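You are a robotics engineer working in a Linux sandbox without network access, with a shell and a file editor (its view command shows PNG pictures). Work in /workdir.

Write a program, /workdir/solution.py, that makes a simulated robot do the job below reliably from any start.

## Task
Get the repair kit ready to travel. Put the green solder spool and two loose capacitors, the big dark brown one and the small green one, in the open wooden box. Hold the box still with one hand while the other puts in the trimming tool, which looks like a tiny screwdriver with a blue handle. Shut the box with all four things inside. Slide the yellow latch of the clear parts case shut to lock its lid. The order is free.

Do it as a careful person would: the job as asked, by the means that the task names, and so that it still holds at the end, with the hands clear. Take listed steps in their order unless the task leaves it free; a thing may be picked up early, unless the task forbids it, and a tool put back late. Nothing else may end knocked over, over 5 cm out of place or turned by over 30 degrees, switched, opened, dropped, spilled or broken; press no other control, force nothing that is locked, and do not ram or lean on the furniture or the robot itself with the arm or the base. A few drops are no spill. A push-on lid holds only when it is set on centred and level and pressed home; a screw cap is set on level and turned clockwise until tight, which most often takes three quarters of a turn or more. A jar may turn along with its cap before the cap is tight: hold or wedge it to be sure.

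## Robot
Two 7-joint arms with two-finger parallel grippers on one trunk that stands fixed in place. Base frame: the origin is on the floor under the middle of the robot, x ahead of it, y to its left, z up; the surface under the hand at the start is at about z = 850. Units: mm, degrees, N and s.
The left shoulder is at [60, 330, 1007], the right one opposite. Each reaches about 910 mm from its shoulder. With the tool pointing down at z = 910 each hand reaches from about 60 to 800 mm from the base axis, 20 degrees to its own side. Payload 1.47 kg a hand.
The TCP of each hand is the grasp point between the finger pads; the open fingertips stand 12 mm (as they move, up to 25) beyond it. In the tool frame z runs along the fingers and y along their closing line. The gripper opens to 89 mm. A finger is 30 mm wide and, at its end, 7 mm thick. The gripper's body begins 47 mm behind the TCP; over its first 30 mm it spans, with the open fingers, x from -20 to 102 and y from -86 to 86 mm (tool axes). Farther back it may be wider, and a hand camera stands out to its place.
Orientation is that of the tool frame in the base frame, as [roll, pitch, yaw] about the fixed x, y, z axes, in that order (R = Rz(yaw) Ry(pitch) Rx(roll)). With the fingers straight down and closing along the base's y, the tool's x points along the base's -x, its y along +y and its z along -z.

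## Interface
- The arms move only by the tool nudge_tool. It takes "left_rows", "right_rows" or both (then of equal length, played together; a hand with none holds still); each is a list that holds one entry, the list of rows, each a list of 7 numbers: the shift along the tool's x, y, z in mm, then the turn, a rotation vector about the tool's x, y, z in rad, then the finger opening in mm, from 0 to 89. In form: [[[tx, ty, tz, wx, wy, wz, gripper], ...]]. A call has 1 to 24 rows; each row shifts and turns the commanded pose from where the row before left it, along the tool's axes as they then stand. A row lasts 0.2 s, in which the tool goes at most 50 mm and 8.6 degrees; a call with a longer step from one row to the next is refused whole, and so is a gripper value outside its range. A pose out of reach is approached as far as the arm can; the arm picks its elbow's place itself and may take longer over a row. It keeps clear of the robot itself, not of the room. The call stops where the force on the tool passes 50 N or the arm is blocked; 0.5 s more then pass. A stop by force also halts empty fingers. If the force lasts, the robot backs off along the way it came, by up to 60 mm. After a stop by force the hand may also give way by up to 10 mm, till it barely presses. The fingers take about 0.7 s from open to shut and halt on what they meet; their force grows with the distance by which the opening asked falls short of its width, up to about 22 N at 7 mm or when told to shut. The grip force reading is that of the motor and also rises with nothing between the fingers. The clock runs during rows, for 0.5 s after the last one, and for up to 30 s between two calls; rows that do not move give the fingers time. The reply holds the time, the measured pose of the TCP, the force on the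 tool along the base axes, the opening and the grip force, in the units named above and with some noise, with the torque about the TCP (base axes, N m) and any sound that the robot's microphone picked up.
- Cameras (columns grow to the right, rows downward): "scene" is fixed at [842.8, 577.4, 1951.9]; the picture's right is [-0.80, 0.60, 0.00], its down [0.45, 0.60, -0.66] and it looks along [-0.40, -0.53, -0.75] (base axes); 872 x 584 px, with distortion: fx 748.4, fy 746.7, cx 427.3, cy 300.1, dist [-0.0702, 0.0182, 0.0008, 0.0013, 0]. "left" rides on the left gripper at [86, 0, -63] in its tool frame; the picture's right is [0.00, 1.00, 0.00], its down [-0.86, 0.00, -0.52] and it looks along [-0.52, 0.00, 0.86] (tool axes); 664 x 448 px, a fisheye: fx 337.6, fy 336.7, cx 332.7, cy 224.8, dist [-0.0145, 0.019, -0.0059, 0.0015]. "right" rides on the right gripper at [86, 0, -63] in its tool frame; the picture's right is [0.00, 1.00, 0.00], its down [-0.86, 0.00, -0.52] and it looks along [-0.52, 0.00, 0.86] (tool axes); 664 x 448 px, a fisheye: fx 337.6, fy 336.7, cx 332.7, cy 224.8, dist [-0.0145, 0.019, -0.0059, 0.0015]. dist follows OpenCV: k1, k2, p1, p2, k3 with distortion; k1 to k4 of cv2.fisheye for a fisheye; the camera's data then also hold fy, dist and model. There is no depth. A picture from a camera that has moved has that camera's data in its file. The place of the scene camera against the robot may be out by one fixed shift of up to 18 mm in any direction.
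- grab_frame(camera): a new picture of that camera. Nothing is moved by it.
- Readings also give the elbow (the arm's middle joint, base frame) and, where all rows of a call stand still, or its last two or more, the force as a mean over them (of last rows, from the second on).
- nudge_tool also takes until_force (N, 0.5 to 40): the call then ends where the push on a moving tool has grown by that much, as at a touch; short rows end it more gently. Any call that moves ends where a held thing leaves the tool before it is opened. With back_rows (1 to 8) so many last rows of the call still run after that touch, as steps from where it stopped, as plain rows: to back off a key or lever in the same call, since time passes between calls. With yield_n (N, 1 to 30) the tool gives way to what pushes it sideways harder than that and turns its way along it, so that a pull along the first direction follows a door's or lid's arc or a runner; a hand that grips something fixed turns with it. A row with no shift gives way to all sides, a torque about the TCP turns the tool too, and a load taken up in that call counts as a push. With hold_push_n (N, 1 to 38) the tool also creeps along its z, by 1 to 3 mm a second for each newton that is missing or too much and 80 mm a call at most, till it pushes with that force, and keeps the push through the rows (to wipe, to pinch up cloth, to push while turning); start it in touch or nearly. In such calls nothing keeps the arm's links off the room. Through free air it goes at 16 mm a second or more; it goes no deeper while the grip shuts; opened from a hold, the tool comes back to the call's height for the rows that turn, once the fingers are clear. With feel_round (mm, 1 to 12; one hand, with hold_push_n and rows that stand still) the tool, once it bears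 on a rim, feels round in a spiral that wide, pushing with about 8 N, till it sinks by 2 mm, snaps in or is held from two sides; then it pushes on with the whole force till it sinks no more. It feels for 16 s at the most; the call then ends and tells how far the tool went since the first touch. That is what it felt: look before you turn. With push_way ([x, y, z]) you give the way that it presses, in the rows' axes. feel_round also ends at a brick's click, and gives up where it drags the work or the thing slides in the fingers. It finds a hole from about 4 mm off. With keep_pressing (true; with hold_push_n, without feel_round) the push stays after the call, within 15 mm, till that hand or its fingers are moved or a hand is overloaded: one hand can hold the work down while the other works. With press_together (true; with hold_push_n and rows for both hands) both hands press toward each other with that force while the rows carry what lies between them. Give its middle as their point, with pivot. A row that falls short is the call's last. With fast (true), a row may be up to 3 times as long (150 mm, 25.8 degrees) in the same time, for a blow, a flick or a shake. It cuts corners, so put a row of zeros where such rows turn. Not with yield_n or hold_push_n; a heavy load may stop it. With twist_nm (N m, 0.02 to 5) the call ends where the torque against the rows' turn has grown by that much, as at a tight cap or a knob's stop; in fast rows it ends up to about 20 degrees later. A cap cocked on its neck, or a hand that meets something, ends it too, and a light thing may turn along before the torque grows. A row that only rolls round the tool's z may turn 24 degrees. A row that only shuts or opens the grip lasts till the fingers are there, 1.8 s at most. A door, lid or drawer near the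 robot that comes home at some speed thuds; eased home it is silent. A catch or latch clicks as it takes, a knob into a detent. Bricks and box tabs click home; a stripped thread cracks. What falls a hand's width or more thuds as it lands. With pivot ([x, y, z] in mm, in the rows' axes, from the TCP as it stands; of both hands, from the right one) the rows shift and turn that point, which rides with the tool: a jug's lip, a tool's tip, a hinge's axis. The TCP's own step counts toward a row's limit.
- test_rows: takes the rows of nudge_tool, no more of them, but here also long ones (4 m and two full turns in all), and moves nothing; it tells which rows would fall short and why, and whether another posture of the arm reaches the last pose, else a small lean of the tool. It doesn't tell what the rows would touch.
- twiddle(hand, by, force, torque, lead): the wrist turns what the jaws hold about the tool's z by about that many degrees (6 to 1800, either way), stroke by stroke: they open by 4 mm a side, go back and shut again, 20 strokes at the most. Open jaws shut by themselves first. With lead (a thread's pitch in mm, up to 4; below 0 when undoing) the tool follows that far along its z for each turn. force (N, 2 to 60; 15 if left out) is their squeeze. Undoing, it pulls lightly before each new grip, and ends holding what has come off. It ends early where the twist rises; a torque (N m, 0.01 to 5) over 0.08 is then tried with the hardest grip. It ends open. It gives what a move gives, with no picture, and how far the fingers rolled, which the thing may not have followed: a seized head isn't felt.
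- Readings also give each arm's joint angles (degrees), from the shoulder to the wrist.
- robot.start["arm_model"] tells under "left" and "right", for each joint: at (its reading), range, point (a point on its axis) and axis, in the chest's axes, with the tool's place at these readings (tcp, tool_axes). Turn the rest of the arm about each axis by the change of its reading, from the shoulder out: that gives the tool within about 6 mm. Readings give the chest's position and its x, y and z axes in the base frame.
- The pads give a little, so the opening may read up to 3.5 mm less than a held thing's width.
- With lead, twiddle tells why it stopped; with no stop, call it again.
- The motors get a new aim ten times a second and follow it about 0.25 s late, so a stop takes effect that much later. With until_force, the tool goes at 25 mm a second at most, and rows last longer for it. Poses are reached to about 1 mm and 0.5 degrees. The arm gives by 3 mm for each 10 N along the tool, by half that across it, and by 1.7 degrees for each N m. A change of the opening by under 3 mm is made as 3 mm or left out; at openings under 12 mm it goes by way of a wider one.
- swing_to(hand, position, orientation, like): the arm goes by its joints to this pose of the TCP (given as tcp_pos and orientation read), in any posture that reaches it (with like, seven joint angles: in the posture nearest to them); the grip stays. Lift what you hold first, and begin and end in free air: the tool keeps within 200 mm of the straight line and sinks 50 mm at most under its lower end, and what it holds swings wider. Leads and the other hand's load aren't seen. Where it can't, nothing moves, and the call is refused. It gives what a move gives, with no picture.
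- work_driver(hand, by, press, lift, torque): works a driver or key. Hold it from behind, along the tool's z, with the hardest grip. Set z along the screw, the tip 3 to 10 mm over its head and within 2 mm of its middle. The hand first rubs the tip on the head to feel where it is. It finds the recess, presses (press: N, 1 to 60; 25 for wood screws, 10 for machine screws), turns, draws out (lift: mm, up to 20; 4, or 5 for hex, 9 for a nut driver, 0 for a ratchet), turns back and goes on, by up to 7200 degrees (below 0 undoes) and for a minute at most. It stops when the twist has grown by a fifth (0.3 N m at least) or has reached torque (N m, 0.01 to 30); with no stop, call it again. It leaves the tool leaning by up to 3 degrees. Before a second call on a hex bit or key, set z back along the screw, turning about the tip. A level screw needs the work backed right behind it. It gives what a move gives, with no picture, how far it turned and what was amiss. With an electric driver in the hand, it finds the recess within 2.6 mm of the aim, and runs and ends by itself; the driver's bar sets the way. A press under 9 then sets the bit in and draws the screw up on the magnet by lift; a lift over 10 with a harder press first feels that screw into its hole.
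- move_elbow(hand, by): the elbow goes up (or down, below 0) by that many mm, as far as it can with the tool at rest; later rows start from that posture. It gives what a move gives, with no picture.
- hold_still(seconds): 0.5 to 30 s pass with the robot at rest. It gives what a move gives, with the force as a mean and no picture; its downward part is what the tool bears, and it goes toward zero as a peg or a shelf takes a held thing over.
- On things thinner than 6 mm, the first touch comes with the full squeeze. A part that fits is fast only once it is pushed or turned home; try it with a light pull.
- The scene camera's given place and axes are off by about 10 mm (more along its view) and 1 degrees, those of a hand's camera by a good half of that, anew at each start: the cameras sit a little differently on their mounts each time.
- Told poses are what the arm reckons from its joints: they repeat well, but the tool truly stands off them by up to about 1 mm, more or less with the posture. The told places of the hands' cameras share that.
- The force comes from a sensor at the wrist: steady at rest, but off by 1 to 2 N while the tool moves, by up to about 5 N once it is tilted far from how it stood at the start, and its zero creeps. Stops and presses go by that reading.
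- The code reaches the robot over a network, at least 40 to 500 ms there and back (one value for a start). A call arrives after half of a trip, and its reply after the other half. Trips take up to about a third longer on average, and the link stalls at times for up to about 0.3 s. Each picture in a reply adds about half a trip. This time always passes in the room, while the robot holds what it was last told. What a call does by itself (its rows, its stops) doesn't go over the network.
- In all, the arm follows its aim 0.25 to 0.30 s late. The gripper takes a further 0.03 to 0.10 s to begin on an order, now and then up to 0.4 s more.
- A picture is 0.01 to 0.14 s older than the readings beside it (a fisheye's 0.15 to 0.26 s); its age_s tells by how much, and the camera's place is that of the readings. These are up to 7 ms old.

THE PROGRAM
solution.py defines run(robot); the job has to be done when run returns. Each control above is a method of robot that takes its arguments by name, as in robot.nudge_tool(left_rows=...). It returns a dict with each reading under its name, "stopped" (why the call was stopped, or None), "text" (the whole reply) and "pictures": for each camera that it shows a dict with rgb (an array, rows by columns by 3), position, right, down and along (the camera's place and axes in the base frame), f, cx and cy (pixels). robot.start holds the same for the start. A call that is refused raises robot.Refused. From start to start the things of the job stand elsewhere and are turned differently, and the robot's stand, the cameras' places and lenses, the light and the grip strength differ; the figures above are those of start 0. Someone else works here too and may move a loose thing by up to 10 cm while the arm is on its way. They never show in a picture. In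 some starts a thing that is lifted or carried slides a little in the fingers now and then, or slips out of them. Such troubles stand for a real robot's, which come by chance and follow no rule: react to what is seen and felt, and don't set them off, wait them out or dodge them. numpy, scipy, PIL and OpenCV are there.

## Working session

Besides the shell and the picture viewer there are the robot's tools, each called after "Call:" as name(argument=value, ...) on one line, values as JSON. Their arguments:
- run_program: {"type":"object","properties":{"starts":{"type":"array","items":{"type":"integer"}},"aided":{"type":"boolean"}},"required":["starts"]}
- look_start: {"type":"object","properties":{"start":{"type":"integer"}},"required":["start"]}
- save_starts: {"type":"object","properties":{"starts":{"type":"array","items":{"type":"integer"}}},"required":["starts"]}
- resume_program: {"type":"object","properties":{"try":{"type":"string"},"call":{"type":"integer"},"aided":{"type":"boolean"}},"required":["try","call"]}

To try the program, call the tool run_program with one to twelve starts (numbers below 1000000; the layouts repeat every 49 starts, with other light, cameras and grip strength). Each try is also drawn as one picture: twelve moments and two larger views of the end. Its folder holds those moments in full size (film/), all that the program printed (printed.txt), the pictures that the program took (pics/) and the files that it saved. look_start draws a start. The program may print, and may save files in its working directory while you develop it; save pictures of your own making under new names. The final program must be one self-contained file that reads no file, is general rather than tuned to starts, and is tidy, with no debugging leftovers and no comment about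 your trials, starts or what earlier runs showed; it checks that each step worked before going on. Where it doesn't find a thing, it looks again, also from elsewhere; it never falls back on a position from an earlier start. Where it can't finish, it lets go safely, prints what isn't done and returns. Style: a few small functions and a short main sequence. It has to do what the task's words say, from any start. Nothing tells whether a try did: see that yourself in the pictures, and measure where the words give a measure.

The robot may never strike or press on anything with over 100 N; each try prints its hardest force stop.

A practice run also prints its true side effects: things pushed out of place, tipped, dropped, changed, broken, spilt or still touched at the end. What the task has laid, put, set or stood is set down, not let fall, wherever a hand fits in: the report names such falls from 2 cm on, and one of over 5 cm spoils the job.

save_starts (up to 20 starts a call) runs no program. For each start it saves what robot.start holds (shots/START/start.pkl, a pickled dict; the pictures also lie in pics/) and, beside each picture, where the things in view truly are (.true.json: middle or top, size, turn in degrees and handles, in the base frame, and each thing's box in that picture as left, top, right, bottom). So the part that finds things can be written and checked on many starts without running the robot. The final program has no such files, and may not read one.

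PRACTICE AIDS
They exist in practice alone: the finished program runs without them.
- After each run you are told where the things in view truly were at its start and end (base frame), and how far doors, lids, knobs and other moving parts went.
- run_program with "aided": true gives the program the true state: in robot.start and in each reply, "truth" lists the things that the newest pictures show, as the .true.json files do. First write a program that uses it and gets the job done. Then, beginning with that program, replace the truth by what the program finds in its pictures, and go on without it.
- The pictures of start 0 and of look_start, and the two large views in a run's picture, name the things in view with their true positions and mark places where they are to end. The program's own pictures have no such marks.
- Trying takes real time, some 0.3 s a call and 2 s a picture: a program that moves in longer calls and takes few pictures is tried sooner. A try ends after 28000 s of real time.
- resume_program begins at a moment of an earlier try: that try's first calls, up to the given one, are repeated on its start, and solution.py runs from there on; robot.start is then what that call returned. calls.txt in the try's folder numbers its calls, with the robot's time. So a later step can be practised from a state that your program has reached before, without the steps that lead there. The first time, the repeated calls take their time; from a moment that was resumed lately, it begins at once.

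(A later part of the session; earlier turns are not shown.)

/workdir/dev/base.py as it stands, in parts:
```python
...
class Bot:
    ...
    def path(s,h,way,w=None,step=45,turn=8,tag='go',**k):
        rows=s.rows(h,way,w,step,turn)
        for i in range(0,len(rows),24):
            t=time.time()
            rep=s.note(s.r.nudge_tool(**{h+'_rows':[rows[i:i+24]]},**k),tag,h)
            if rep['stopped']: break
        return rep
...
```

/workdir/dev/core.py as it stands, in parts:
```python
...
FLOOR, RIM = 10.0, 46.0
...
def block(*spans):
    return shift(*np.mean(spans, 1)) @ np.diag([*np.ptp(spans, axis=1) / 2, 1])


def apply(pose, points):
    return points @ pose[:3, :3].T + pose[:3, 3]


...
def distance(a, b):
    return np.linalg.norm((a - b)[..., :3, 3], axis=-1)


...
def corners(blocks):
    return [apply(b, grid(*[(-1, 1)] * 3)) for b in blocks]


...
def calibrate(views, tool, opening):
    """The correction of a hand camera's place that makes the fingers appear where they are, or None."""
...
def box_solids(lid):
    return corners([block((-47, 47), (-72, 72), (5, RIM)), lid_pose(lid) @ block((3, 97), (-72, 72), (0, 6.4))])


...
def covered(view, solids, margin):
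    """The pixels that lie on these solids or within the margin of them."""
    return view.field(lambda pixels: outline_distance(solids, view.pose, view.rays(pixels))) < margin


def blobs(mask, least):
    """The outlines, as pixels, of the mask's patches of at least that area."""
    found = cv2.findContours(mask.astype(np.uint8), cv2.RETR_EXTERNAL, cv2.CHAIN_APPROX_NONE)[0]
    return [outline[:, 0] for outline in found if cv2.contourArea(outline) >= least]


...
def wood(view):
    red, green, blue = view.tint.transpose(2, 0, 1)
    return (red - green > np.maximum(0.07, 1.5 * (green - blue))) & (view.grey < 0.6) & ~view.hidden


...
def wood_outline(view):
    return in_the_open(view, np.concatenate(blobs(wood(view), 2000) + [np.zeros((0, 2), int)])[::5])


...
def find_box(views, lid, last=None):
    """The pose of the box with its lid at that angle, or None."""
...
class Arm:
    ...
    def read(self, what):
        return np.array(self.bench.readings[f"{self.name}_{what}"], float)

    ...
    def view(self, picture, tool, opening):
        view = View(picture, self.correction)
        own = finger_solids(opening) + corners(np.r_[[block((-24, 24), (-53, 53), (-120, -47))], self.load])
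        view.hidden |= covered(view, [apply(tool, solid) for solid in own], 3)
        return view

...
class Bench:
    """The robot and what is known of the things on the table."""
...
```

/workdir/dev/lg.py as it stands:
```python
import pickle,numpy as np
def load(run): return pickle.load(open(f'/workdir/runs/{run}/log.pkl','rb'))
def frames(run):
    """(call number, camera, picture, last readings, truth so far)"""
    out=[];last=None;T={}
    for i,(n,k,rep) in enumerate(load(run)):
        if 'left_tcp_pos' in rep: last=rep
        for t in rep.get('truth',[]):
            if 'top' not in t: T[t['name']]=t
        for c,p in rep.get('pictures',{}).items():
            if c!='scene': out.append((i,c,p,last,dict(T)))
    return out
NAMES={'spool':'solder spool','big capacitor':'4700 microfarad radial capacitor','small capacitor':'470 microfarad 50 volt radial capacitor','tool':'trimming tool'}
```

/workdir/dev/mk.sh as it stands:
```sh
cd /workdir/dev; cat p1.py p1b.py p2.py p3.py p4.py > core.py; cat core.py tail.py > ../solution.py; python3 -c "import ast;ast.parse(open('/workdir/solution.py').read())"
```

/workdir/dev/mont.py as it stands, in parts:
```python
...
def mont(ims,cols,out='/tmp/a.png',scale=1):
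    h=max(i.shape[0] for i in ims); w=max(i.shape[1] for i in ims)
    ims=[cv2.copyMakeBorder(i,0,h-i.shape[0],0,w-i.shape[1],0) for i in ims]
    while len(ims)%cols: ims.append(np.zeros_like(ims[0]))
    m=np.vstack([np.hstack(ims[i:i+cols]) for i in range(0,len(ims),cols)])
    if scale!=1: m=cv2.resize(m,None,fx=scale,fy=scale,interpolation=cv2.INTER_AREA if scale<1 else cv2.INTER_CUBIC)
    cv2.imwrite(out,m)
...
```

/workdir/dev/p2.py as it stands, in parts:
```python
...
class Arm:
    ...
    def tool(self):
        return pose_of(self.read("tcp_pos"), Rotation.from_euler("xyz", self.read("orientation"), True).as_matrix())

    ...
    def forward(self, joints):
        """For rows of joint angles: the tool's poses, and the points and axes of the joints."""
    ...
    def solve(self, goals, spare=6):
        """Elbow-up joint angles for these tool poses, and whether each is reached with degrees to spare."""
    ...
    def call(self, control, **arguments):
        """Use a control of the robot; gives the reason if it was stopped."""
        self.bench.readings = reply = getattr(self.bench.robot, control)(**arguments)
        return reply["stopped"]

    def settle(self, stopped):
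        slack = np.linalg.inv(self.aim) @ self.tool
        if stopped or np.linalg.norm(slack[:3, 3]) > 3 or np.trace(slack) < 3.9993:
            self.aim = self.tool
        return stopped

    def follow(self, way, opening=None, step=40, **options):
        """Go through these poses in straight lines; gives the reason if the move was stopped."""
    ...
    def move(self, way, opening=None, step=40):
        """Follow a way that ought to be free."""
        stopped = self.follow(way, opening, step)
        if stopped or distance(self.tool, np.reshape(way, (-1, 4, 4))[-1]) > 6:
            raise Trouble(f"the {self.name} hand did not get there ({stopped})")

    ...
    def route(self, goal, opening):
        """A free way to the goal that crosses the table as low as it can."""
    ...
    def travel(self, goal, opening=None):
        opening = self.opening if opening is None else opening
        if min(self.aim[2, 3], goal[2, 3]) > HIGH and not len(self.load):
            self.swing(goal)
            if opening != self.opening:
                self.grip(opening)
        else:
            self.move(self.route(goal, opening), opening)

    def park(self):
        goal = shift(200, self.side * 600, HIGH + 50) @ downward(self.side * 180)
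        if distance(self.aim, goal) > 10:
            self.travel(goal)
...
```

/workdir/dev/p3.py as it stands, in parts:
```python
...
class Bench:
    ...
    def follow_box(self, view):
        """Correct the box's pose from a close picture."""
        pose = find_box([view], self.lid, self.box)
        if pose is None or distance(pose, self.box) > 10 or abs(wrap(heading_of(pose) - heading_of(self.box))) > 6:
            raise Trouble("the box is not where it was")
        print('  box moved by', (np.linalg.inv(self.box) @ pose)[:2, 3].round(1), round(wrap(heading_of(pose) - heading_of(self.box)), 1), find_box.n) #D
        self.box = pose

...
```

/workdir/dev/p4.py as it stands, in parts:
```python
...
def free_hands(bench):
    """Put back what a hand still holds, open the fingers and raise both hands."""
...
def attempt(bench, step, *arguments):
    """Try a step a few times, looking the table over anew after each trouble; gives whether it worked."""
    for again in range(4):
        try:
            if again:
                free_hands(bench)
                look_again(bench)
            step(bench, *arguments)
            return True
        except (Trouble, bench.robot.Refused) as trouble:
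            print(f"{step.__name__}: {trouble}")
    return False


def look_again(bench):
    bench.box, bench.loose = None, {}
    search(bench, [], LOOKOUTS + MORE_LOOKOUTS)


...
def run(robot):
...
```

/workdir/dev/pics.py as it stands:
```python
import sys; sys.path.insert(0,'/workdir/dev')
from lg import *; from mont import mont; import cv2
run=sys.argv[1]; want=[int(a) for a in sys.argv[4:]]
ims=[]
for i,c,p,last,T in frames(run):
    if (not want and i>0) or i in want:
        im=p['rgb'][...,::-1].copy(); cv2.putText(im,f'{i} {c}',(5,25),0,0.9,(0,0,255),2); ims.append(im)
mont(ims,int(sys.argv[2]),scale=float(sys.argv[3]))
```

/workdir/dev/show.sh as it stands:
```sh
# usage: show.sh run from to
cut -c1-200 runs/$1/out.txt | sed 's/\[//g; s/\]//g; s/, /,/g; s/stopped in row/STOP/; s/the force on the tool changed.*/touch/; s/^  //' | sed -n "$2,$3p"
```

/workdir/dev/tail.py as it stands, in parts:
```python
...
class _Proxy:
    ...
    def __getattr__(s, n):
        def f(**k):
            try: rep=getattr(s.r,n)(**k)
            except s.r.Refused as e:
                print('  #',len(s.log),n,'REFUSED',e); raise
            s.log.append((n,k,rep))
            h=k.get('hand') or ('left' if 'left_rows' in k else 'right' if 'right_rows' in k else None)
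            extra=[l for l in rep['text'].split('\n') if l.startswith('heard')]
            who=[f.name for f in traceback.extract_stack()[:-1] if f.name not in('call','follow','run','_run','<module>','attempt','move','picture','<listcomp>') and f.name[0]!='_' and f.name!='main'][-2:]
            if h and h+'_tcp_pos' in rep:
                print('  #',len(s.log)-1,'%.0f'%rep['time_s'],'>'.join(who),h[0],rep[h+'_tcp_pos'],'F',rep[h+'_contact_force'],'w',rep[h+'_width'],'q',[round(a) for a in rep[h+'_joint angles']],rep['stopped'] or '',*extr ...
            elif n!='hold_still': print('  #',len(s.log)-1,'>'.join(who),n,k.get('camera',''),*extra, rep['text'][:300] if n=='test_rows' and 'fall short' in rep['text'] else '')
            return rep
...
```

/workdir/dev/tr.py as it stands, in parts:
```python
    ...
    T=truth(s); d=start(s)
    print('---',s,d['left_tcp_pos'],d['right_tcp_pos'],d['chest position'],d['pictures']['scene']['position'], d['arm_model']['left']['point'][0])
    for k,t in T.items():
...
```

View /tmp/a.png

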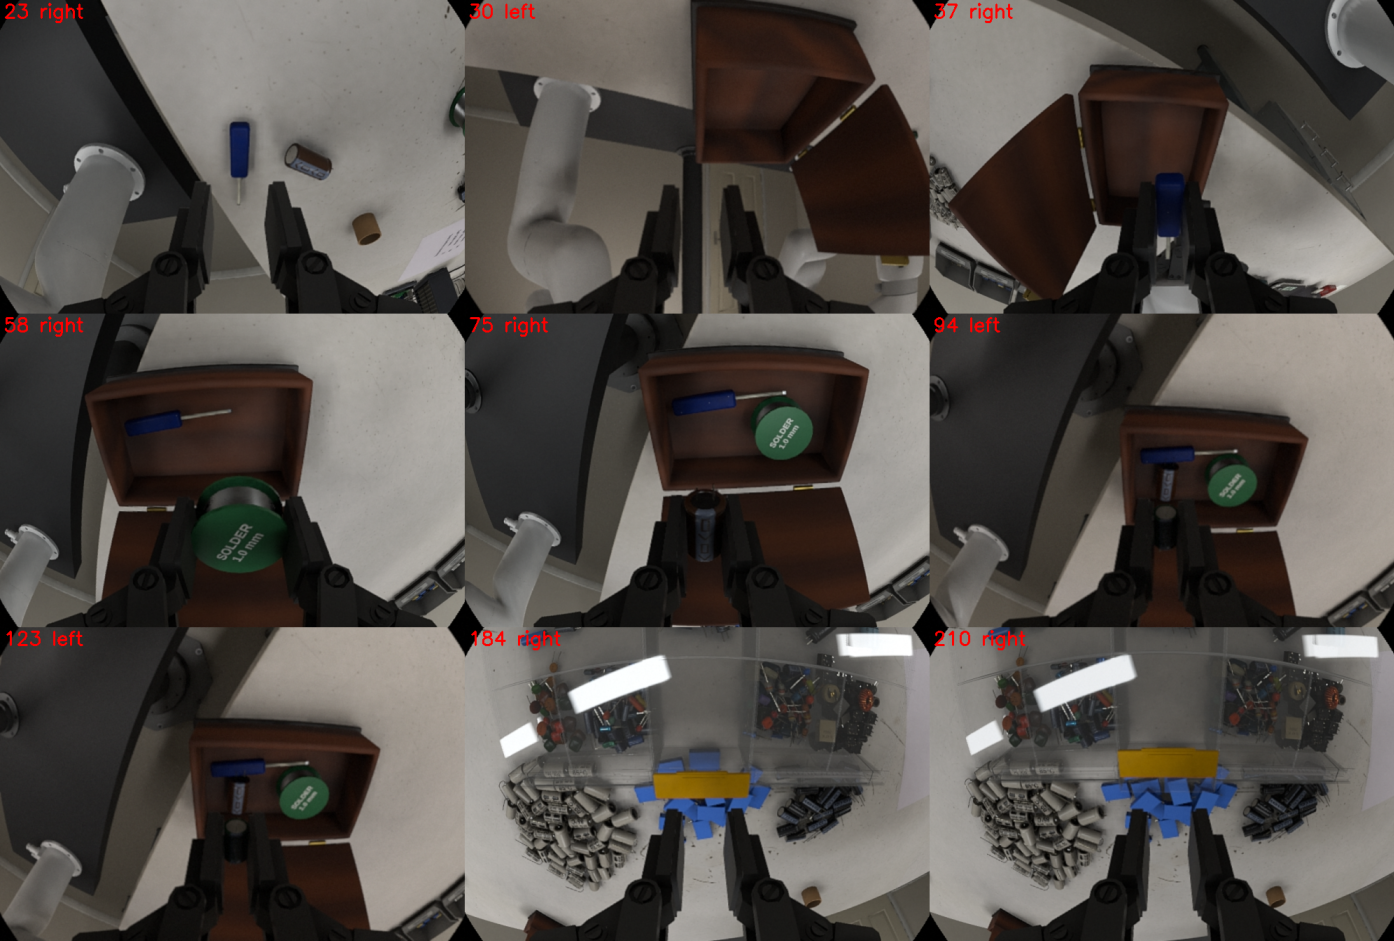

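```bash
cd /workdir && cat > dev/replay.py <<'E'
import sys,io,contextlib; sys.path.insert(0,'/workdir/dev')
from lg import *; import core
class Stop(BaseException): pass
class Fake:
    class Refused(Exception): pass
    def __init__(s,log,upto): s.log=log; s.i=0; s.upto=upto; s.start=log[0][2]
    def __getattr__(s,n):
        def f(**k):
            s.i+=1
            if s.i>s.upto or s.i>=len(s.log): raise Stop()
            if s.log[s.i][0]!=n: print('DIVERGED at',s.i,n,s.log[s.i][0],file=sys.stderr); raise Stop()
            return s.log[s.i][2]
        return f
def replay(run,upto,quiet=True):
    keep=[]; init=core.Bench.__init__
    def new(s,r): keep.append(s); init(s,r)
    core.Bench.__init__=new
    try:
        with contextlib.redirect_stdout(io.StringIO() if quiet else sys.stdout): core.run(Fake(load(run),upto))
    except Stop: pass
    core.Bench.__init__=init
    return keep[0]
def bgr(view): 
    import numpy as np
    return np.ascontiguousarray(view.lens['rgb'][...,::-1])
E
cat > /tmp/t.py <<'E'
import sys; sys.path.insert(0,'/workdir/dev')
from replay import *; from core import *; from mont import mont
b=replay('011_start0',93)
log=load('011_start0'); arm=b.arms[0]
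v=arm.view(log[94][2]['pictures']['left'],arm.tool,float(arm.read('width')))
print(find_box([v],105,b.box),find_box.n,b.box[:2,3], calibrate.n[:3], arm.correction[:3,3])
im=bgr(v); im2=im.copy(); im2[wood(v)]=(0,0,255); im2[v.hidden]//=3
for p in wood_outline(v): cv2.circle(im,tuple(p.tolist()),1,(0,255,0),-1)
m=covered(v,[apply(b.box,s) for s in box_solids(105)],0); cv2.drawContours(im,blobs(m,0),-1,(255,0,0),1)
mont([im,im2],2)
for i in (37,58,75,94):
    last=log[i-1][2]; 
    for t in log[i][2]['truth']:
        if t['name'] in NAMES.values(): print(i,t['name'][:8],t['middle'],last['right_tcp_pos'])
E
python3 /tmp/t.py
```

```text
None [np.float64(0.08), np.float64(0.16), np.float64(0.16)] [326.23860757 163.93701473] (np.int64(329), 337, array([-3.66035045,  5.42578159,  3.04025841, -0.12745979, -0.29843502,
        0.22871574,  0.00826845])) [-1.45999778  3.85727122  3.85859292]Traceback (most recent call last):
  File "/tmp/t.py", line 14, in <module>
    if t['name'] in NAMES.values(): print(i,t['name'][:8],t['middle'],last['right_tcp_pos'])
                                                          ~^^^^^^^^^^
KeyError: 'middle'
```

View /tmp/a.png

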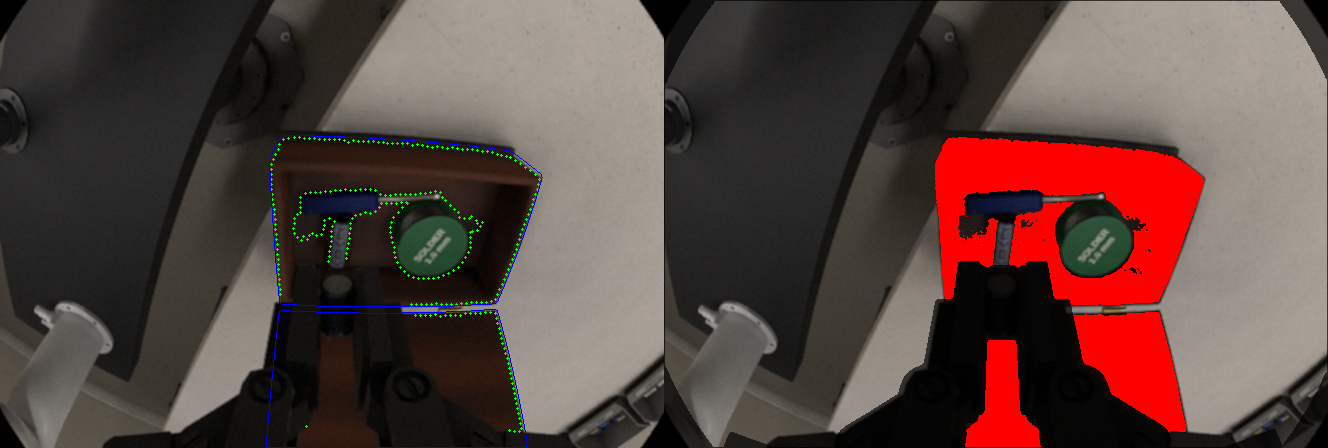

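```bash
cd /workdir && cat > /tmp/t.py <<'E'
import sys; sys.path.insert(0,'/workdir/dev')
from lg import *
log=load('011_start0')
for i in (23,37,50,58,67,75,94):
    last=log[i-1][2]; 
    for t in log[i][2]['truth']:
        if t['name'] in NAMES.values(): print(i,{k:v for k,v in t.items() if k!='box'},last['right_tcp_pos'],last['right_orientation'])
for i in (39,60,77): print(log[i][2]['text'][:330].replace('\n',' | ')); print(np.array(log[i][1]['right_rows'][0])[:2].round(2),len(log[i][1]['right_rows'][0]))
E
python3 /tmp/t.py | cut -c1-420
```

```text
23 {'name': 'solder spool', 'centre': [502.0, -281.0, 861.0], 'size': [44.0, 44.0, 22.0], 'yaw': -26.0, 'tilt': 0, 'foot_top_z': [850.0, 872.0]} [303.0, -250.5, 932.4] [-179.7, 10.3, 71.0]
23 {'name': '4700 microfarad radial capacitor', 'centre': [347.0, -290.0, 859.0], 'size': [40.0, 18.0, 18.0], 'yaw': -46.0, 'tilt': 0, 'foot_top_z': [850.0, 868.0]} [303.0, -250.5, 932.4] [-179.7, 10.3, 71.0]
23 {'name': '470 microfarad 50 volt radial capacitor', 'centre': [385.0, -97.0, 856.0], 'size': [28.0, 12.0, 12.0], 'yaw': 144.0, 'tilt': 0, 'foot_top_z': [850.0, 862.0]} [303.0, -250.5, 932.4] [-179.7, 10.3, 71.0]
23 {'name': 'trimming tool', 'centre': [293.0, -282.0, 854.0], 'size': [82.0, 13.0, 9.0], 'yaw': -109.0, 'tilt': 0, 'foot_top_z': [850.0, 859.0]} [303.0, -250.5, 932.4] [-179.7, 10.3, 71.0]
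37 {'name': 'solder spool', 'centre': [502.0, -281.0, 861.0], 'size': [44.0, 44.0, 22.0], 'yaw': -26.0, 'tilt': 0, 'foot_top_z': [850.0, 872.0]} [283.4, 151.7, 974.6] [179.4, 9.9, -146.3]
37 {'name': '4700 microfarad radial capacitor', 'centre': [347.0, -290.0, 859.0], 'size': [40.0, 18.0, 18.0], 'yaw': -46.0, 'tilt': 0, 'foot_top_z': [850.0, 868.0]} [283.4, 151.7, 974.6] [179.4, 9.9, -146.3]
37 {'name': '470 microfarad 50 volt radial capacitor', 'centre': [385.0, -97.0, 856.0], 'size': [28.0, 12.0, 12.0], 'yaw': 144.0, 'tilt': 0, 'foot_top_z': [850.0, 862.0]} [283.4, 151.7, 974.6] [179.4, 9.9, -146.3]
37 {'name': 'trimming tool', 'centre': [304.0, 165.0, 951.0], 'size': [82.0, 13.0, 9.0], 'yaw': 34.0, 'tilt': 0, 'foot_top_z': [946.0, 956.0]} [283.4, 151.7, 974.6] [179.4, 9.9, -146.3]
50 {'name': 'solder spool', 'centre': [502.0, -281.0, 861.0], 'size': [44.0, 44.0, 22.0], 'yaw': -26.0, 'tilt': 0, 'foot_top_z': [850.0, 872.0]} [500.6, -281.7, 928.7] [179.8, 0.4, 4.7]
50 {'name': '4700 microfarad radial capacitor', 'centre': [347.0, -290.0, 859.0], 'size': [40.0, 18.0, 18.0], 'yaw': -46.0, 'tilt': 0, 'foot_top_z': [850.0, 868.0]} [500.6, -281.7, 928.7] [179.8, 0.4, 4.7]
50 {'name': '470 microfarad 50 volt radial capacitor', 'centre': [385.0, -97.0, 856.0], 'size': [28.0, 12.0, 12.0], 'yaw': 144.0, 'tilt': 0, 'foot_top_z': [850.0, 862.0]} [500.6, -281.7, 928.7] [179.8, 0.4, 4.7]
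50 {'name': 'trimming tool', 'centre': [305.0, 166.0, 864.0], 'size': [82.0, 13.0, 9.0], 'yaw': 34.0, 'tilt': 0, 'foot_top_z': [860.0, 869.0]} [500.6, -281.7, 928.7] [179.8, 0.4, 4.7]
58 {'name': 'solder spool', 'centre': [352.0, 166.0, 954.0], 'size': [44.0, 44.0, 22.0], 'yaw': 89.0, 'tilt': 3, 'foot_top_z': [941.0, 966.0]} [351.5, 165.8, 970.8] [177.2, 2.3, 117.4]
58 {'name': '4700 microfarad radial capacitor', 'centre': [347.0, -290.0, 859.0], 'size': [40.0, 18.0, 18.0], 'yaw': -46.0, 'tilt': 0, 'foot_top_z': [850.0, 868.0]} [351.5, 165.8, 970.8] [177.2, 2.3, 117.4]
58 {'name': '470 microfarad 50 volt radial capacitor', 'centre': [385.0, -97.0, 856.0], 'size': [28.0, 12.0, 12.0], 'yaw': 144.0, 'tilt': 0, 'foot_top_z': [850.0, 862.0]} [351.5, 165.8, 970.8] [177.2, 2.3, 117.4]
58 {'name': 'trimming tool', 'centre': [305.0, 166.0, 864.0], 'size': [82.0, 13.0, 9.0], 'yaw': 34.0, 'tilt': 0, 'foot_top_z': [860.0, 869.0]} [351.5, 165.8, 970.8] [177.2, 2.3, 117.4]
67 {'name': 'solder spool', 'centre': [349.0, 165.0, 871.0], 'size': [44.0, 44.0, 22.0], 'yaw': 90.0, 'tilt': 0, 'foot_top_z': [860.0, 882.0]} [347.0, -287.3, 932.6] [179.9, -0.2, -45.5]
67 {'name': '4700 microfarad radial capacitor', 'centre': [347.0, -290.0, 859.0], 'size': [40.0, 18.0, 18.0], 'yaw': -46.0, 'tilt': 0, 'foot_top_z': [850.0, 868.0]} [347.0, -287.3, 932.6] [179.9, -0.2, -45.5]
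67 {'name': '470 microfarad 50 volt radial capacitor', 'centre': [385.0, -97.0, 856.0], 'size': [28.0, 12.0, 12.0], 'yaw': 144.0, 'tilt': 0, 'foot_top_z': [850.0, 862.0]} [347.0, -287.3, 932.6] [179.9, -0.2, -45.5]
67 {'name': 'trimming tool', 'centre': [305.0, 166.0, 864.0], 'size': [82.0, 13.0, 9.0], 'yaw': 34.0, 'tilt': 0, 'foot_top_z': [860.0, 869.0]} [347.0, -287.3, 932.6] [179.9, -0.2, -45.5]
75 {'name': 'solder spool', 'centre': [349.0, 165.0, 871.0], 'size': [44.0, 44.0, 22.0], 'yaw': 90.0, 'tilt': 0, 'foot_top_z': [860.0, 882.0]} [301.1, 134.1, 973.0] [-178.5, 6.8, 114.3]
75 {'name': '4700 microfarad radial capacitor', 'centre': [299.0, 137.0, 956.0], 'size': [40.0, 18.0, 18.0], 'yaw': 114.0, 'tilt': 7, 'foot_top_z': [944.0, 967.0]} [301.1, 134.1, 973.0] [-178.5, 6.8, 114.3]
75 {'name': '470 microfarad 50 volt radial capacitor', 'centre': [385.0, -97.0, 856.0], 'size': [28.0, 12.0, 12.0], 'yaw': 144.0, 'tilt': 0, 'foot_top_z': [850.0, 862.0]} [301.1, 134.1, 973.0] [-178.5, 6.8, 114.3]
75 {'name': 'trimming tool', 'centre': [305.0, 166.0, 864.0], 'size': [82.0, 13.0, 9.0], 'yaw': 34.0, 'tilt': 0, 'foot_top_z': [860.0, 869.0]} [301.1, 134.1, 973.0] [-178.5, 6.8, 114.3]
94 {'name': 'solder spool', 'centre': [349.0, 165.0, 871.0], 'size': [44.0, 44.0, 22.0], 'yaw': 90.0, 'tilt': 0, 'foot_top_z': [860.0, 882.0]} [202.0, -600.9, 1117.4] [-179.9, -0.3, 0.4]
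94 {'name': '4700 microfarad radial capacitor', 'centre': [300.0, 139.0, 869.0], 'size': [40.0, 18.0, 18.0], 'yaw': 115.0, 'tilt': 1, 'foot_top_z': [860.0, 879.0]} [202.0, -600.9, 1117.4] [-179.9, -0.3, 0.4]
94 {'name': '470 microfarad 50 volt radial capacitor', 'centre': [284.0, 160.0, 963.0], 'size': [28.0, 12.0, 12.0], 'yaw': -60.0, 'tilt': 0, 'foot_top_z': [957.0, 969.0]} [202.0, -600.9, 1117.4] [-179.9, -0.3, 0.4]
94 {'name': 'trimming tool', 'centre': [305.0, 166.0, 864.0], 'size': [82.0, 13.0, 9.0], 'yaw': 34.0, 'tilt': 0, 'foot_top_z': [860.0, 869.0]} [202.0, -600.9, 1117.4] [-179.9, -0.3, 0.4]
time_s: 70.8 | left_tcp_pos: [346.2, 223.7, 908.4] | left_orientation: [-179.8, 40.0, 28.3] | left_contact_force: [0.3, 1.6, -0.7] | left_moment: [-0.25, 0.05, 0.11] | left_width: 6.0 | left_gripper_force: 21.9 | left_joint angles: [-49.5, 0.0, 53.9, 129.6, 20.3, 86.0, 24.7] | left_elbow: [111.9, 326.1, 1300.0] | right_tcp_pos: [284.9, 152.3, 888
[[ 0.79 -0.05  4.8  -0.    0.   -0.    0.  ]
 [ 0.79 -0.05  4.8  -0.    0.   -0.    0.  ]] 13
time_s: 116.9 | left_tcp_pos: [198.8, 599.4, 1120.4] | left_orientation: [-180.0, 0.0, 0.1] | left_contact_force: [0.1, 0.0, 0.2] | left_moment: [0.01, 0.02, -0.01] | left_width: 19.9 | left_gripper_force: 0.0 | left_joint angles: [-55.3, -32.7, -5.0, 121.3, -2.7, 91.4, -59.5] | left_elbow: [-9.1, 238.0, 1281.8] | right_tcp_pos: [350.0, 164.4, 88
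[[ 0.21 -0.21  4.94 -0.   -0.   -0.    0.  ]
 [ 0.21 -0.21  4.94 -0.   -0.   -0.    0.  ]] 13
time_s: 156.2 | left_tcp_pos: [198.9, 599.4, 1120.4] | left_orientation: [-180.0, 0.0, 0.1] | left_contact_force: [-0.1, 0.4, 0.0] | left_moment: [-0.04, -0.02, 0.0] | left_width: 19.9 | left_gripper_force: 0.1 | left_joint angles: [-55.3, -32.7, -5.0, 121.3, -2.7, 91.4, -59.5] | left_elbow: [-9.1, 239.1, 1282.1] | right_tcp_pos: [302.1, 133.9, 8
[[ 0.55  0.11  4.62 -0.    0.   -0.    0.  ]
 [ 0.55  0.11  4.62 -0.    0.   -0.    0.  ]] 14
```

```bash
cd /workdir && python3 - <<'E'
import re
def sub(f,a,b,n=1):
    s=open(f).read(); assert s.count(a)>=1,(f,a); open(f,'w').write(s.replace(a,b) if n==0 else s.replace(a,b,n))
sub('dev/p3.py','''        pose = find_box([view], self.lid, self.box)
''','''        view.hidden |= covered(view, corners([self.box @ block((-39, 39), (-64, 64), (RIM - 1, RIM))]), 0)
        pose = find_box([view], self.lid, self.box)
''')
sub('dev/p2.py','''        stopped = self.follow(way, opening, step)
        if stopped or distance(self.tool, np.reshape(way, (-1, 4, 4))[-1]) > 6:
''','''        goal, stopped = np.reshape(way, (-1, 4, 4))[-1], self.follow(way, opening, step)
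        if not stopped and 3 < distance(self.tool, goal) < 25:
            stopped = self.follow(goal, step=step)
        if stopped or distance(self.tool, goal) > 6:
''')
sub('dev/p2.py','''            self.move(self.route(goal, opening), opening)
''','''            self.move(self.route(goal, opening), opening)
            sunk = self.forward(self.solve(goal[None])[0])[1][0, 3, 2] - self.read("elbow")[2]
            if sunk > 15:
                self.settle(self.call("move_elbow", hand=self.name, by=float(sunk)))
''')
sub('dev/p4.py','''            if again:
                free_hands(bench)
                look_again(bench)
''','''            if again:
                free_hands(bench)
                look_again(bench)
''')
E
cat > /tmp/t.py <<'E'
import sys; sys.path.insert(0,'/workdir/dev')
from replay import *; from core import *
log=load('011_start0'); b=Bench(Fake(log,0))
for i in (2,28,35,48,56,84,92,113,121,126,182):
    b.readings=log[i][2]; a=b.arms['left_rows' not in log[i][1] and log[i][1].get('hand')!='left']
    print(i,a.name,a.read('elbow'),a.forward(a.read('joint angles')[None])[1][0,3].round(),a.forward(a.solve(a.tool[None])[0])[1][0,3].round())
E
sh dev/mk.sh; python3 /tmp/t.py
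```

```text
2 left [  28.9  340.  1303.1] [  29.  340. 1303.] [  28.  339. 1303.]
28 left [  89.   298.9 1301.9] [  89.  299. 1302.] [  90.  328. 1303.]
35 right [  95.9 -260.  1293.8] [  97. -260. 1294.] [  91. -258. 1294.]
48 right [ 101.  -326.  1301.9] [ 102. -326. 1302.] [ 101. -325. 1302.]
56 right [ 155.1 -214.  1263.8] [ 155. -214. 1264.] [ 131. -202. 1266.]
84 left [   9.1   98.1 1186. ] [   9.   98. 1186.] [ 137.  230. 1277.]
92 left [-117.   110.9 1104. ] [-117.  111. 1104.] [ -57.  418. 1266.]
113 left [  50.8  151.1 1245. ] [  51.  151. 1245.] [ 137.  229. 1276.]
121 left [-136.2  158.1 1150.1] [-136.  158. 1150.] [ -58.  419. 1265.]
126 left [ 225.1  289.  1250.9] [ 225.  289. 1251.] [ 135.  231. 1278.]
182 right [ 258.  -380.1 1223.1] [ 258. -380. 1224.] [ 251. -321. 1236.]
```

Call:
run_program(starts=[0,2,3,4], aided=true)

```text
start 0: the program ran to its end; ended at 284 s after 132 calls; force stops 0; side effects: none; picture: runs/012_start0/film.png
truly, at the start (base frame, mm): solder spool middle [502.0, -281.0, 861.0], turned -26.0 degrees; wooden box top [327.0, 164.0, 860.0], turned 118.0 degrees; 4700 microfarad radial capacitor middle [347.0, -290.0, 859.0], turned -46.0 degrees; wooden box middle [327.0, 164.0, 873.0], turned 118.0 degrees; 470 microfarad 50 volt radial capacitor middle [385.0, -97.0, 856.0], turned 144.0 degrees; trimming tool middle [293.0, -282.0, 854.0], turned -109.0 degrees; wooden box lid middle [357.0, 108.0, 942.0], turned to 105.0 degrees (shut 0.0, open 105.0); case latch middle [674.0, -299.0, 907.0], slid to 0.0 (shut 12.0, open 0.0); empty label core middle [400.0, -410.0, 863.0], turned -90.0 degrees; film capacitor middle [586.0, -244.0, 854.0], turned -136.0 degrees; 1000 microfarad axial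 capacitor middle [573.0, -169.0, 857.0], turned -26.0 degrees; film capacitor middle [593.0, -277.0, 854.0], turned -3.0 degrees; 1000 microfarad axial capacitor middle [550.0, -134.0, 857.0], turned -14.0 degrees; 680 microfarad radial capacitor middle [551.0, -390.0, 856.0], turned -95.0 degrees; 1000 microfarad axial capacitor middle [592.0, -185.0, 860.0], turned 46.0 degrees; 680 microfarad radial capacitor middle [567.0, -382.0, 856.0], turned -82.0 degrees
truly, at the end (base frame, mm): solder spool middle [352.0, 164.0, 871.0], turned 91.0 degrees; wooden box top [328.0, 162.0, 860.0], turned 118.0 degrees; 4700 microfarad radial capacitor middle [302.0, 137.0, 869.0], turned 114.0 degrees; wooden box middle [328.0, 162.0, 873.0], turned 118.0 degrees; 470 microfarad 50 volt radial capacitor middle [284.0, 162.0, 874.0], turned -58.0 degrees; trimming tool middle [306.0, 164.0, 864.0], turned 33.0 degrees; wooden box lid middle [328.0, 163.0, 900.0], turned to -0.0 degrees (shut 0.0, open 105.0); case latch middle [688.0, -302.0, 907.0], slid to 12.5 (shut 12.0, open 0.0); empty label core middle [400.0, -410.0, 863.0], turned -90.0 degrees
truly, parts that move: wooden box lid turns from 0 (shut) to 105 (open) degrees: 105 at the start, -0 to 105 on the way, -0 at the end; case latch slides from 12 (shut) to 0 (open) mm: 0 at the start, 0 to 12.5 on the way, 12.5 at the end; tester switch slides from 0 (shut) to 14 (open) mm: 0 at the start, 0 to 0 on the way, 0 at the end; tester start key slides from 0 (shut) to 2 (open) mm: -0 at the start, -0 to -0 on the way, -0 at the end; tester dial turns from 0 (shut) to 120 (open) degrees: 0 at the start, 0 to 0 on the way, 0 at the end; tester cover turns from 0 (shut) to 100 (open) degrees: -0 at the start, -0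 to -0 on the way, -0 at the end; parts scale tare button slides from 0 (shut) to 2 (open) mm: -0 at the start, -0 to -0 on the way, -0 at the end; parts case lid turns from 0 (shut) to 180 (open) degrees: -0 at the start, -0 to -0 on the way, -0 at the end
The repair kit is ready to travel.
cpu 12 calls 133

start 2: the program ran to its end; ended at 670 s after 170 calls; force stops 0; side effects: none; picture: runs/012_start2/film.png
truly, at the start (base frame, mm): solder spool middle [231.0, -98.0, 861.0], turned 161.0 degrees; wooden box top [251.0, 193.0, 860.0], turned 137.0 degrees; 4700 microfarad radial capacitor middle [204.0, 70.0, 859.0], turned -71.0 degrees; wooden box middle [251.0, 193.0, 873.0], turned 137.0 degrees; 470 microfarad 50 volt radial capacitor middle [261.0, -205.0, 856.0], turned 104.0 degrees; trimming tool middle [291.0, 29.0, 854.0], turned 74.0 degrees; wooden box lid middle [298.0, 150.0, 942.0], turned to 105.0 degrees (shut 0.0, open 105.0); case latch middle [574.0, -249.0, 907.0], slid to 0.0 (shut 12.0, open 0.0); 1000 microfarad axial capacitor middle [450.0, -84.0, 857.0], turned -14.0 degrees; 1000 microfarad axial capacitor middle [473.0, -119.0, 857.0], turned -26.0 degrees; 1000 microfarad axial capacitor middle [425.0, -48.0, 857.0], turned -27.0 degrees; 1000 microfarad axial capacitor middle [448.0, -64.0, 858.0], turned -14.0 degrees; 1000 microfarad axial capacitor middle [476.0, -104.0, 860.0], turned 157.0 degrees; 1000 microfarad axial capacitor middle [492.0, -135.0, 860.0], turned 46.0 degrees; 1000 microfarad axial capacitor middle [474.0, -75.0, 857.0], turned -25.0 degrees; 1000 microfarad axial capacitor middle [439.0, -28.0, 857.0], turned -160.0 degrees
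truly, at the end (base frame, mm): solder spool middle [231.0, -98.0, 861.0], turned 161.0 degrees; wooden box top [251.0, 193.0, 860.0], turned 137.0 degrees; 4700 microfarad radial capacitor middle [204.0, 70.0, 859.0], turned -71.0 degrees; wooden box middle [251.0, 193.0, 873.0], turned 137.0 degrees; 470 microfarad 50 volt radial capacitor middle [261.0, -205.0, 856.0], turned 104.0 degrees; trimming tool middle [291.0, 29.0, 854.0], turned 73.0 degrees; wooden box lid middle [298.0, 150.0, 942.0], turned to 105.0 degrees (shut 0.0, open 105.0); case latch middle [589.0, -252.0, 907.0], slid to 12.5 (shut 12.0, open 0.0); tester cover middle [464.0, 622.0, 920.0], turned to -0.0 degrees (shut 0.0, open 100.0); tester switch middle [455.0, 487.0, 908.0], slid to 0.0 (shut 0.0, open 14.0); empty label core middle [300.0, -360.0, 863.0], turned -90.0 degrees; tester dial middle [518.0, 525.0, 909.0], turned to 0.0 degrees (shut 0.0, open 120.0); capacitor tester middle [510.0, 560.0, 900.0], turned -90.0 degrees; 680 microfarad radial capacitor middle [447.0, -361.0, 856.0], turned 121.0 degrees; 680 microfarad radial capacitor middle [472.0, -377.0, 859.0], turned 94.0 degrees; stock sheet middle [549.0, -630.0, 850.0], its own corners [[431.0, -493.0, 851.0], [459.0, -788.0, 850.0], [668.0, -768.0, 851.0], [640.0, -473.0, 850.0]], 100% lying open
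truly, parts that move: wooden box lid turns from 0 (shut) to 105 (open) degrees: 105 at the start, 105 to 105 on the way, 105 at the end; case latch slides from 12 (shut) to 0 (open) mm: 0 at the start, 0 to 12.5 on the way, 12.5 at the end; tester switch slides from 0 (shut) to 14 (open) mm: 0 at the start, 0 to 0 on the way, 0 at the end; tester cover turns from 0 (shut) to 100 (open) degrees: -0 at the start, -0 to -0 on the way, -0 at the end; tester start key slides from 0 (shut) to 2 (open) mm: -0 at the start, -0 to -0 on the way, -0 at the end; parts scale tare button slides from 0 (shut) to 2 (open) mm: -0 at the start, -0 to -0 on the way, -0 at the end; tester dial turns from 0 (shut) to 120 (open) degrees: 0 at the start, 0 to 0 on the way, 0 at the end; parts case lid turns from 0 (shut) to 180 (open) degrees: -0 at the start, -0 to -0 on the way, -0 at the end
pack: no way to get the big capacitor into the box
pack: no way to get the big capacitor into the box
pack: no way to get the small capacitor into the box
pack: no way to get the small capacitor into the box
pack: no way to get the small capacitor into the box
pack: no way to get the small capacitor into the box
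Not done: the tool is not in the box; the spool is not in the box; the big capacitor is not in the box; the small capacitor is not in the box; the box is not shut
cpu 7405 calls 171

start 3: the program ran to its end; ended at 308 s after 143 calls; force stops 0; side effects: none; picture: runs/012_start3/film.png
truly, at the start (base frame, mm): solder spool middle [377.0, 29.0, 861.0], turned -87.0 degrees; wooden box top [343.0, 208.0, 860.0], turned 8.0 degrees; 4700 microfarad radial capacitor middle [435.0, -274.0, 859.0], turned -26.0 degrees; wooden box middle [343.0, 208.0, 873.0], turned 8.0 degrees; 470 microfarad 50 volt radial capacitor middle [502.0, -254.0, 856.0], turned 45.0 degrees; trimming tool middle [486.0, -198.0, 854.0], turned 24.0 degrees; wooden box lid middle [280.0, 199.0, 942.0], turned to 105.0 degrees (shut 0.0, open 105.0); case latch middle [674.0, -249.0, 907.0], slid to 0.0 (shut 12.0, open 0.0); empty label core middle [400.0, -360.0, 863.0], turned -90.0 degrees; 680 microfarad radial capacitor middle [551.0, -340.0, 856.0], turned -95.0 degrees; 680 microfarad radial capacitor middle [547.0, -361.0, 856.0], turned 121.0 degrees; 680 microfarad radial capacitor middle [561.0, -347.0, 858.0], turned 98.0 degrees; 680 microfarad radial capacitor middle [567.0, -332.0, 856.0], turned -82.0 degrees; 1000 microfarad axial capacitor middle [528.0, -15.0, 862.0], turned 22.0 degrees; 680 microfarad radial capacitor middle [572.0, -377.0, 859.0], turned 94.0 degrees; 680 microfarad radial capacitor middle [576.0, -351.0, 856.0], turned 97.0 degrees
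truly, at the end (base frame, mm): solder spool middle [337.0, 185.0, 871.0], turned -33.0 degrees; wooden box top [344.0, 208.0, 860.0], turned 7.0 degrees; 4700 microfarad radial capacitor middle [328.0, 243.0, 869.0], turned 11.0 degrees; wooden box middle [344.0, 208.0, 873.0], turned 7.0 degrees; 470 microfarad 50 volt radial capacitor middle [368.0, 252.0, 868.0], turned -1.0 degrees; trimming tool middle [355.0, 230.0, 864.0], turned -76.0 degrees; wooden box lid middle [345.0, 208.0, 900.0], turned to -0.0 degrees (shut 0.0, open 105.0); case latch middle [689.0, -252.0, 907.0], slid to 12.4 (shut 12.0, open 0.0); empty label core middle [400.0, -360.0, 863.0], turned -90.0 degrees; tester cover middle [564.0, 622.0, 920.0], turned to -0.0 degrees (shut 0.0, open 100.0); tester start key middle [558.0, 535.0, 902.0], slid to -0.0 (shut 0.0, open 2.0); tester switch middle [555.0, 487.0, 908.0], slid to 0.0 (shut 0.0, open 14.0)
truly, parts that move: wooden box lid turns from 0 (shut) to 105 (open) degrees: 105 at the start, -0 to 105 on the way, -0 at the end; case latch slides from 12 (shut) to 0 (open) mm: 0 at the start, 0 to 12.5 on the way, 12.4 at the end; tester switch slides from 0 (shut) to 14 (open) mm: 0 at the start, 0 to 0 on the way, 0 at the end; tester cover turns from 0 (shut) to 100 (open) degrees: -0 at the start, -0 to -0 on the way, -0 at the end; tester start key slides from 0 (shut) to 2 (open) mm: -0 at the start, -0 to -0 on the way, -0 at the end; parts scale tare button slides from 0 (shut) to 2 (open) mm: -0 at the start, -0 to -0 on the way, -0 at the end; tester dial turns from 0 (shut) to 120 (open) degrees: 0 at the start, 0 to 0 on the way, 0 at the end; parts case lid turns from 0 (shut) to 180 (open) degrees: -0 at the start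, -0 to -0 on the way, -0 at the end
The repair kit is ready to travel.
cpu 15 calls 144

start 4: the program ran to its end; ended at 248 s after 129 calls; force stops 0; side effects: none; picture: runs/012_start4/film.png
truly, at the start (base frame, mm): solder spool middle [327.0, -85.0, 861.0], turned -69.0 degrees; wooden box top [224.0, 83.0, 860.0], turned 40.0 degrees; 4700 microfarad radial capacitor middle [348.0, 91.0, 859.0], turned 115.0 degrees; wooden box middle [224.0, 83.0, 873.0], turned 40.0 degrees; 470 microfarad 50 volt radial capacitor middle [190.0, -352.0, 856.0], turned 133.0 degrees; trimming tool middle [277.0, -243.0, 854.0], turned 148.0 degrees; wooden box lid middle [175.0, 41.0, 942.0], turned to 105.0 degrees (shut 0.0, open 105.0); case latch middle [574.0, -249.0, 907.0], slid to 0.0 (shut 12.0, open 0.0); empty label core middle [300.0, -360.0, 863.0], turned -90.0 degrees; 680 microfarad radial capacitor middle [451.0, -340.0, 856.0], turned -95.0 degrees; 680 microfarad radial capacitor middle [467.0, -332.0, 856.0], turned -82.0 degrees; 680 microfarad radial capacitor middle [461.0, -347.0, 858.0], turned 98.0 degrees; 680 microfarad radial capacitor middle [447.0, -361.0, 856.0], turned 121.0 degrees; 680 microfarad radial capacitor middle [478.0, -329.0, 856.0], turned -134.0 degrees; 680 microfarad radial capacitor middle [486.0, -338.0, 860.0], turned -134.0 degrees; 680 microfarad radial capacitor middle [476.0, -351.0, 856.0], turned 97.0 degrees
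truly, at the end (base frame, mm): solder spool middle [199.0, 95.0, 871.0], turned -70.0 degrees; wooden box top [223.0, 82.0, 860.0], turned 40.0 degrees; 4700 microfarad radial capacitor middle [228.0, 43.0, 869.0], turned -150.0 degrees; wooden box middle [223.0, 82.0, 873.0], turned 40.0 degrees; 470 microfarad 50 volt radial capacitor middle [268.0, 73.0, 875.0], turned -143.0 degrees; trimming tool middle [248.0, 77.0, 864.0], turned 123.0 degrees; wooden box lid middle [223.0, 82.0, 900.0], turned to -0.0 degrees (shut 0.0, open 105.0); case latch middle [589.0, -252.0, 907.0], slid to 12.5 (shut 12.0, open 0.0); empty label core middle [300.0, -360.0, 863.0], turned -90.0 degrees; 680 microfarad radial capacitor middle [447.0, -361.0, 856.0], turned 121.0 degrees; 680 microfarad radial capacitor middle [472.0, -377.0, 859.0], turned 94.0 degrees; stock sheet middle [549.0, -630.0, 850.0], its own corners [[431.0, -493.0, 851.0], [459.0, -788.0, 850.0], [668.0, -768.0, 851.0], [640.0, -473.0, 850.0]], 100% lying open; 680 microfarad radial capacitor middle [484.0, -375.0, 860.0], turned 96.0 degrees; 680 microfarad radial capacitor middle [461.0, -347.0, 858.0], turned 98.0 degrees; 680 microfarad radial capacitor middle [490.0, -411.0, 856.0], turned -150.0 degrees
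truly, parts that move: wooden box lid turns from 0 (shut) to 105 (open) degrees: 105 at the start, -0 to 105 on the way, -0 at the end; case latch slides from 12 (shut) to 0 (open) mm: 0 at the start, 0 to 12.5 on the way, 12.5 at the end; tester switch slides from 0 (shut) to 14 (open) mm: 0 at the start, 0 to 0 on the way, 0 at the end; tester cover turns from 0 (shut) to 100 (open) degrees: -0 at the start, -0 to -0 on the way, -0 at the end; tester start key slides from 0 (shut) to 2 (open) mm: -0 at the start, -0 to -0 on the way, -0 at the end; parts scale tare button slides from 0 (shut) to 2 (open) mm: -0 at the start, -0 to -0 on the way, -0 at the end; tester dial turns from 0 (shut) to 120 (open) degrees: 0 at the start, 0 to 0 on the way, 0 at the end; parts case lid turns from 0 (shut) to 180 (open) degrees: -0 at the start, -0 to -0 on the way, -0 at the end
The repair kit is ready to travel.
cpu 14 calls 130
```

```bash
cd /workdir; sh dev/show.sh 012_start2 14 42; python3 dev/pics.py 012_start2 3 0.7 4 7 10 14 17 20
```

```text
# 20 survey>first_look grab_frame right 
survey 160 {'tool': (286.0,12.0,74),'big capacitor': (204.0,74.0,109),'spool': (232.0,-97.0,56),'small capacitor': (262.0,-209.0,101),'box': (251.0,193.0,138),'latch': (576.0,-250.0,
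plan tool left True  10.  -0. -56.  11. -36.  10. -0.0,-0.5,-0.9,43.8,50.1,58.4
# 21 40 travel>swing r 199.5,-599.9,1119.5 F -0.3,-0.4,0.0 w 88.8 q -60,-33,-2,122,-1,91,-62 
# 22 46 line_up>travel l 281.6,-4.3,1034.6 F -0.4,0.4,0.5 w 26.4 q -29,-43,67,113,29,90,-77 
# 23 47 line_up>travel l 281.8,-4.0,932.6 F -0.1,0.2,0.4 w 26.4 q -30,-45,77,126,36,76,-78 
# 24 49 line_up>travel l 281.6,-3.9,932.1 F -0.1,0.7,0.6 w 26.4 q -3,-12,61,128,3,64,-51 
# 26 line_up>look grab_frame left 
seen tool 285.1   9.7 73 off 2.6 0 doubt 0.047
# 27 53 pack>pick_up l 281.7,-3.4,915.9 F 0.1,0.2,0.4 w 26.4 q -4,-10,62,130,1,62,-50 
# 28 55 pick_up>touch l 282.7,3.5,878.4 F -0.4,0.2,0.7 w 26.4 q -5,-5,64,134,-4,55,-46 
# 29 56 pick_up>grip l 282.8,3.5,878.5 F -0.5,0.1,0.9 w 13.1 q -5,-5,64,134,-4,55,-46 
# 30 58 pack>pick_up l 280.6,-5.7,940.1 F -0.6,0.1,0.3 w 13.1 q -2,-12,60,127,3,66,-52 
# 31 64 stand_aside>travel l 399.9,473.7,1033.3 F -0.4,0.5,0.4 w 12.8 q -30,-22,6,127,2,74,-55 
# 32 66 stand_aside>travel l 400.2,473.5,950.2 F -0.4,0.0,0.8 w 12.8 q -29,-18,6,138,2,60,-54 
pack: no free way for the right hand
# 33 68 free_hands l 399.7,472.9,990.6 F -0.1,0.2,0.3 w 12.8 q -28,-20,5,133,2,67,-54 
# 34 73 set_on_table>travel l 279.9,-6.4,987.9 F -0.5,0.2,0.7 w 12.8 q 0,-16,56,122,5,74,-54 
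# 35 75 set_on_table>travel l 280.3,-6.5,939.6 F -0.3,0.4,0.4 w 12.8 q -3,-12,61,127,3,66,-52 
# 36 76 free_hands>set_on_table l 281.6,-1.8,915.7 F -0.4,0.5,0.5 w 12.8 q -3,-10,61,130,2,61,-50 
# 37 78 set_on_table>touch l 282.8,2.6,885.7 F -0.6,0.6,0.4 w 12.8 q -5,-6,63,133,-2,56,-47 
# 38 80 set_on_table>touch l 283.1,3.0,878.3 F -0.5,0.5,1.8 w 12.8 q -5,-5,64,134,-4,55,-46 STOP 3 (left hand): touch
# 39 81 set_on_table>let_go l 283.2,2.9,878.4 F -0.4,0.5,1.2 w 12.8 q -5,-5,64,134,-4,55,-46 
# 40 82 let_go>grip l 283.4,2.8,879.5 F -0.5,0.4,0.9 w 27.2 q -5,-5,64,134,-4,55,-46 
# 41 84 free_hands>set_on_table l 280.2,-6.4,933.2 F -0.2,0.5,0.5 w 27.2 q -2,-12,60,128,2,64,-51 
# 42 85 free_hands l 277.8,-14.4,982.5 F -0.1,0.1,0.6 w 27.2 q -1,-14,58,121,4,73,-52 
# 43 91 park>travel l 207.9,547.2,1107.8 F -0.1,0.1,0.4 w 27.2 q -29,-43,-14,128,-12,94,-50 
# 44 93 park>travel l 201.3,600.3,1119.4 F -0.1,0.4,0.3 w 27.2 q -31,-35,-21,121,-12,93,-49 
# 45 96 travel>swing r 340.4,-219.4,1129.6 F -1.4,-1.3,-0.6 w 88.8 q 16,-16,0,105,6,110,-142 
```

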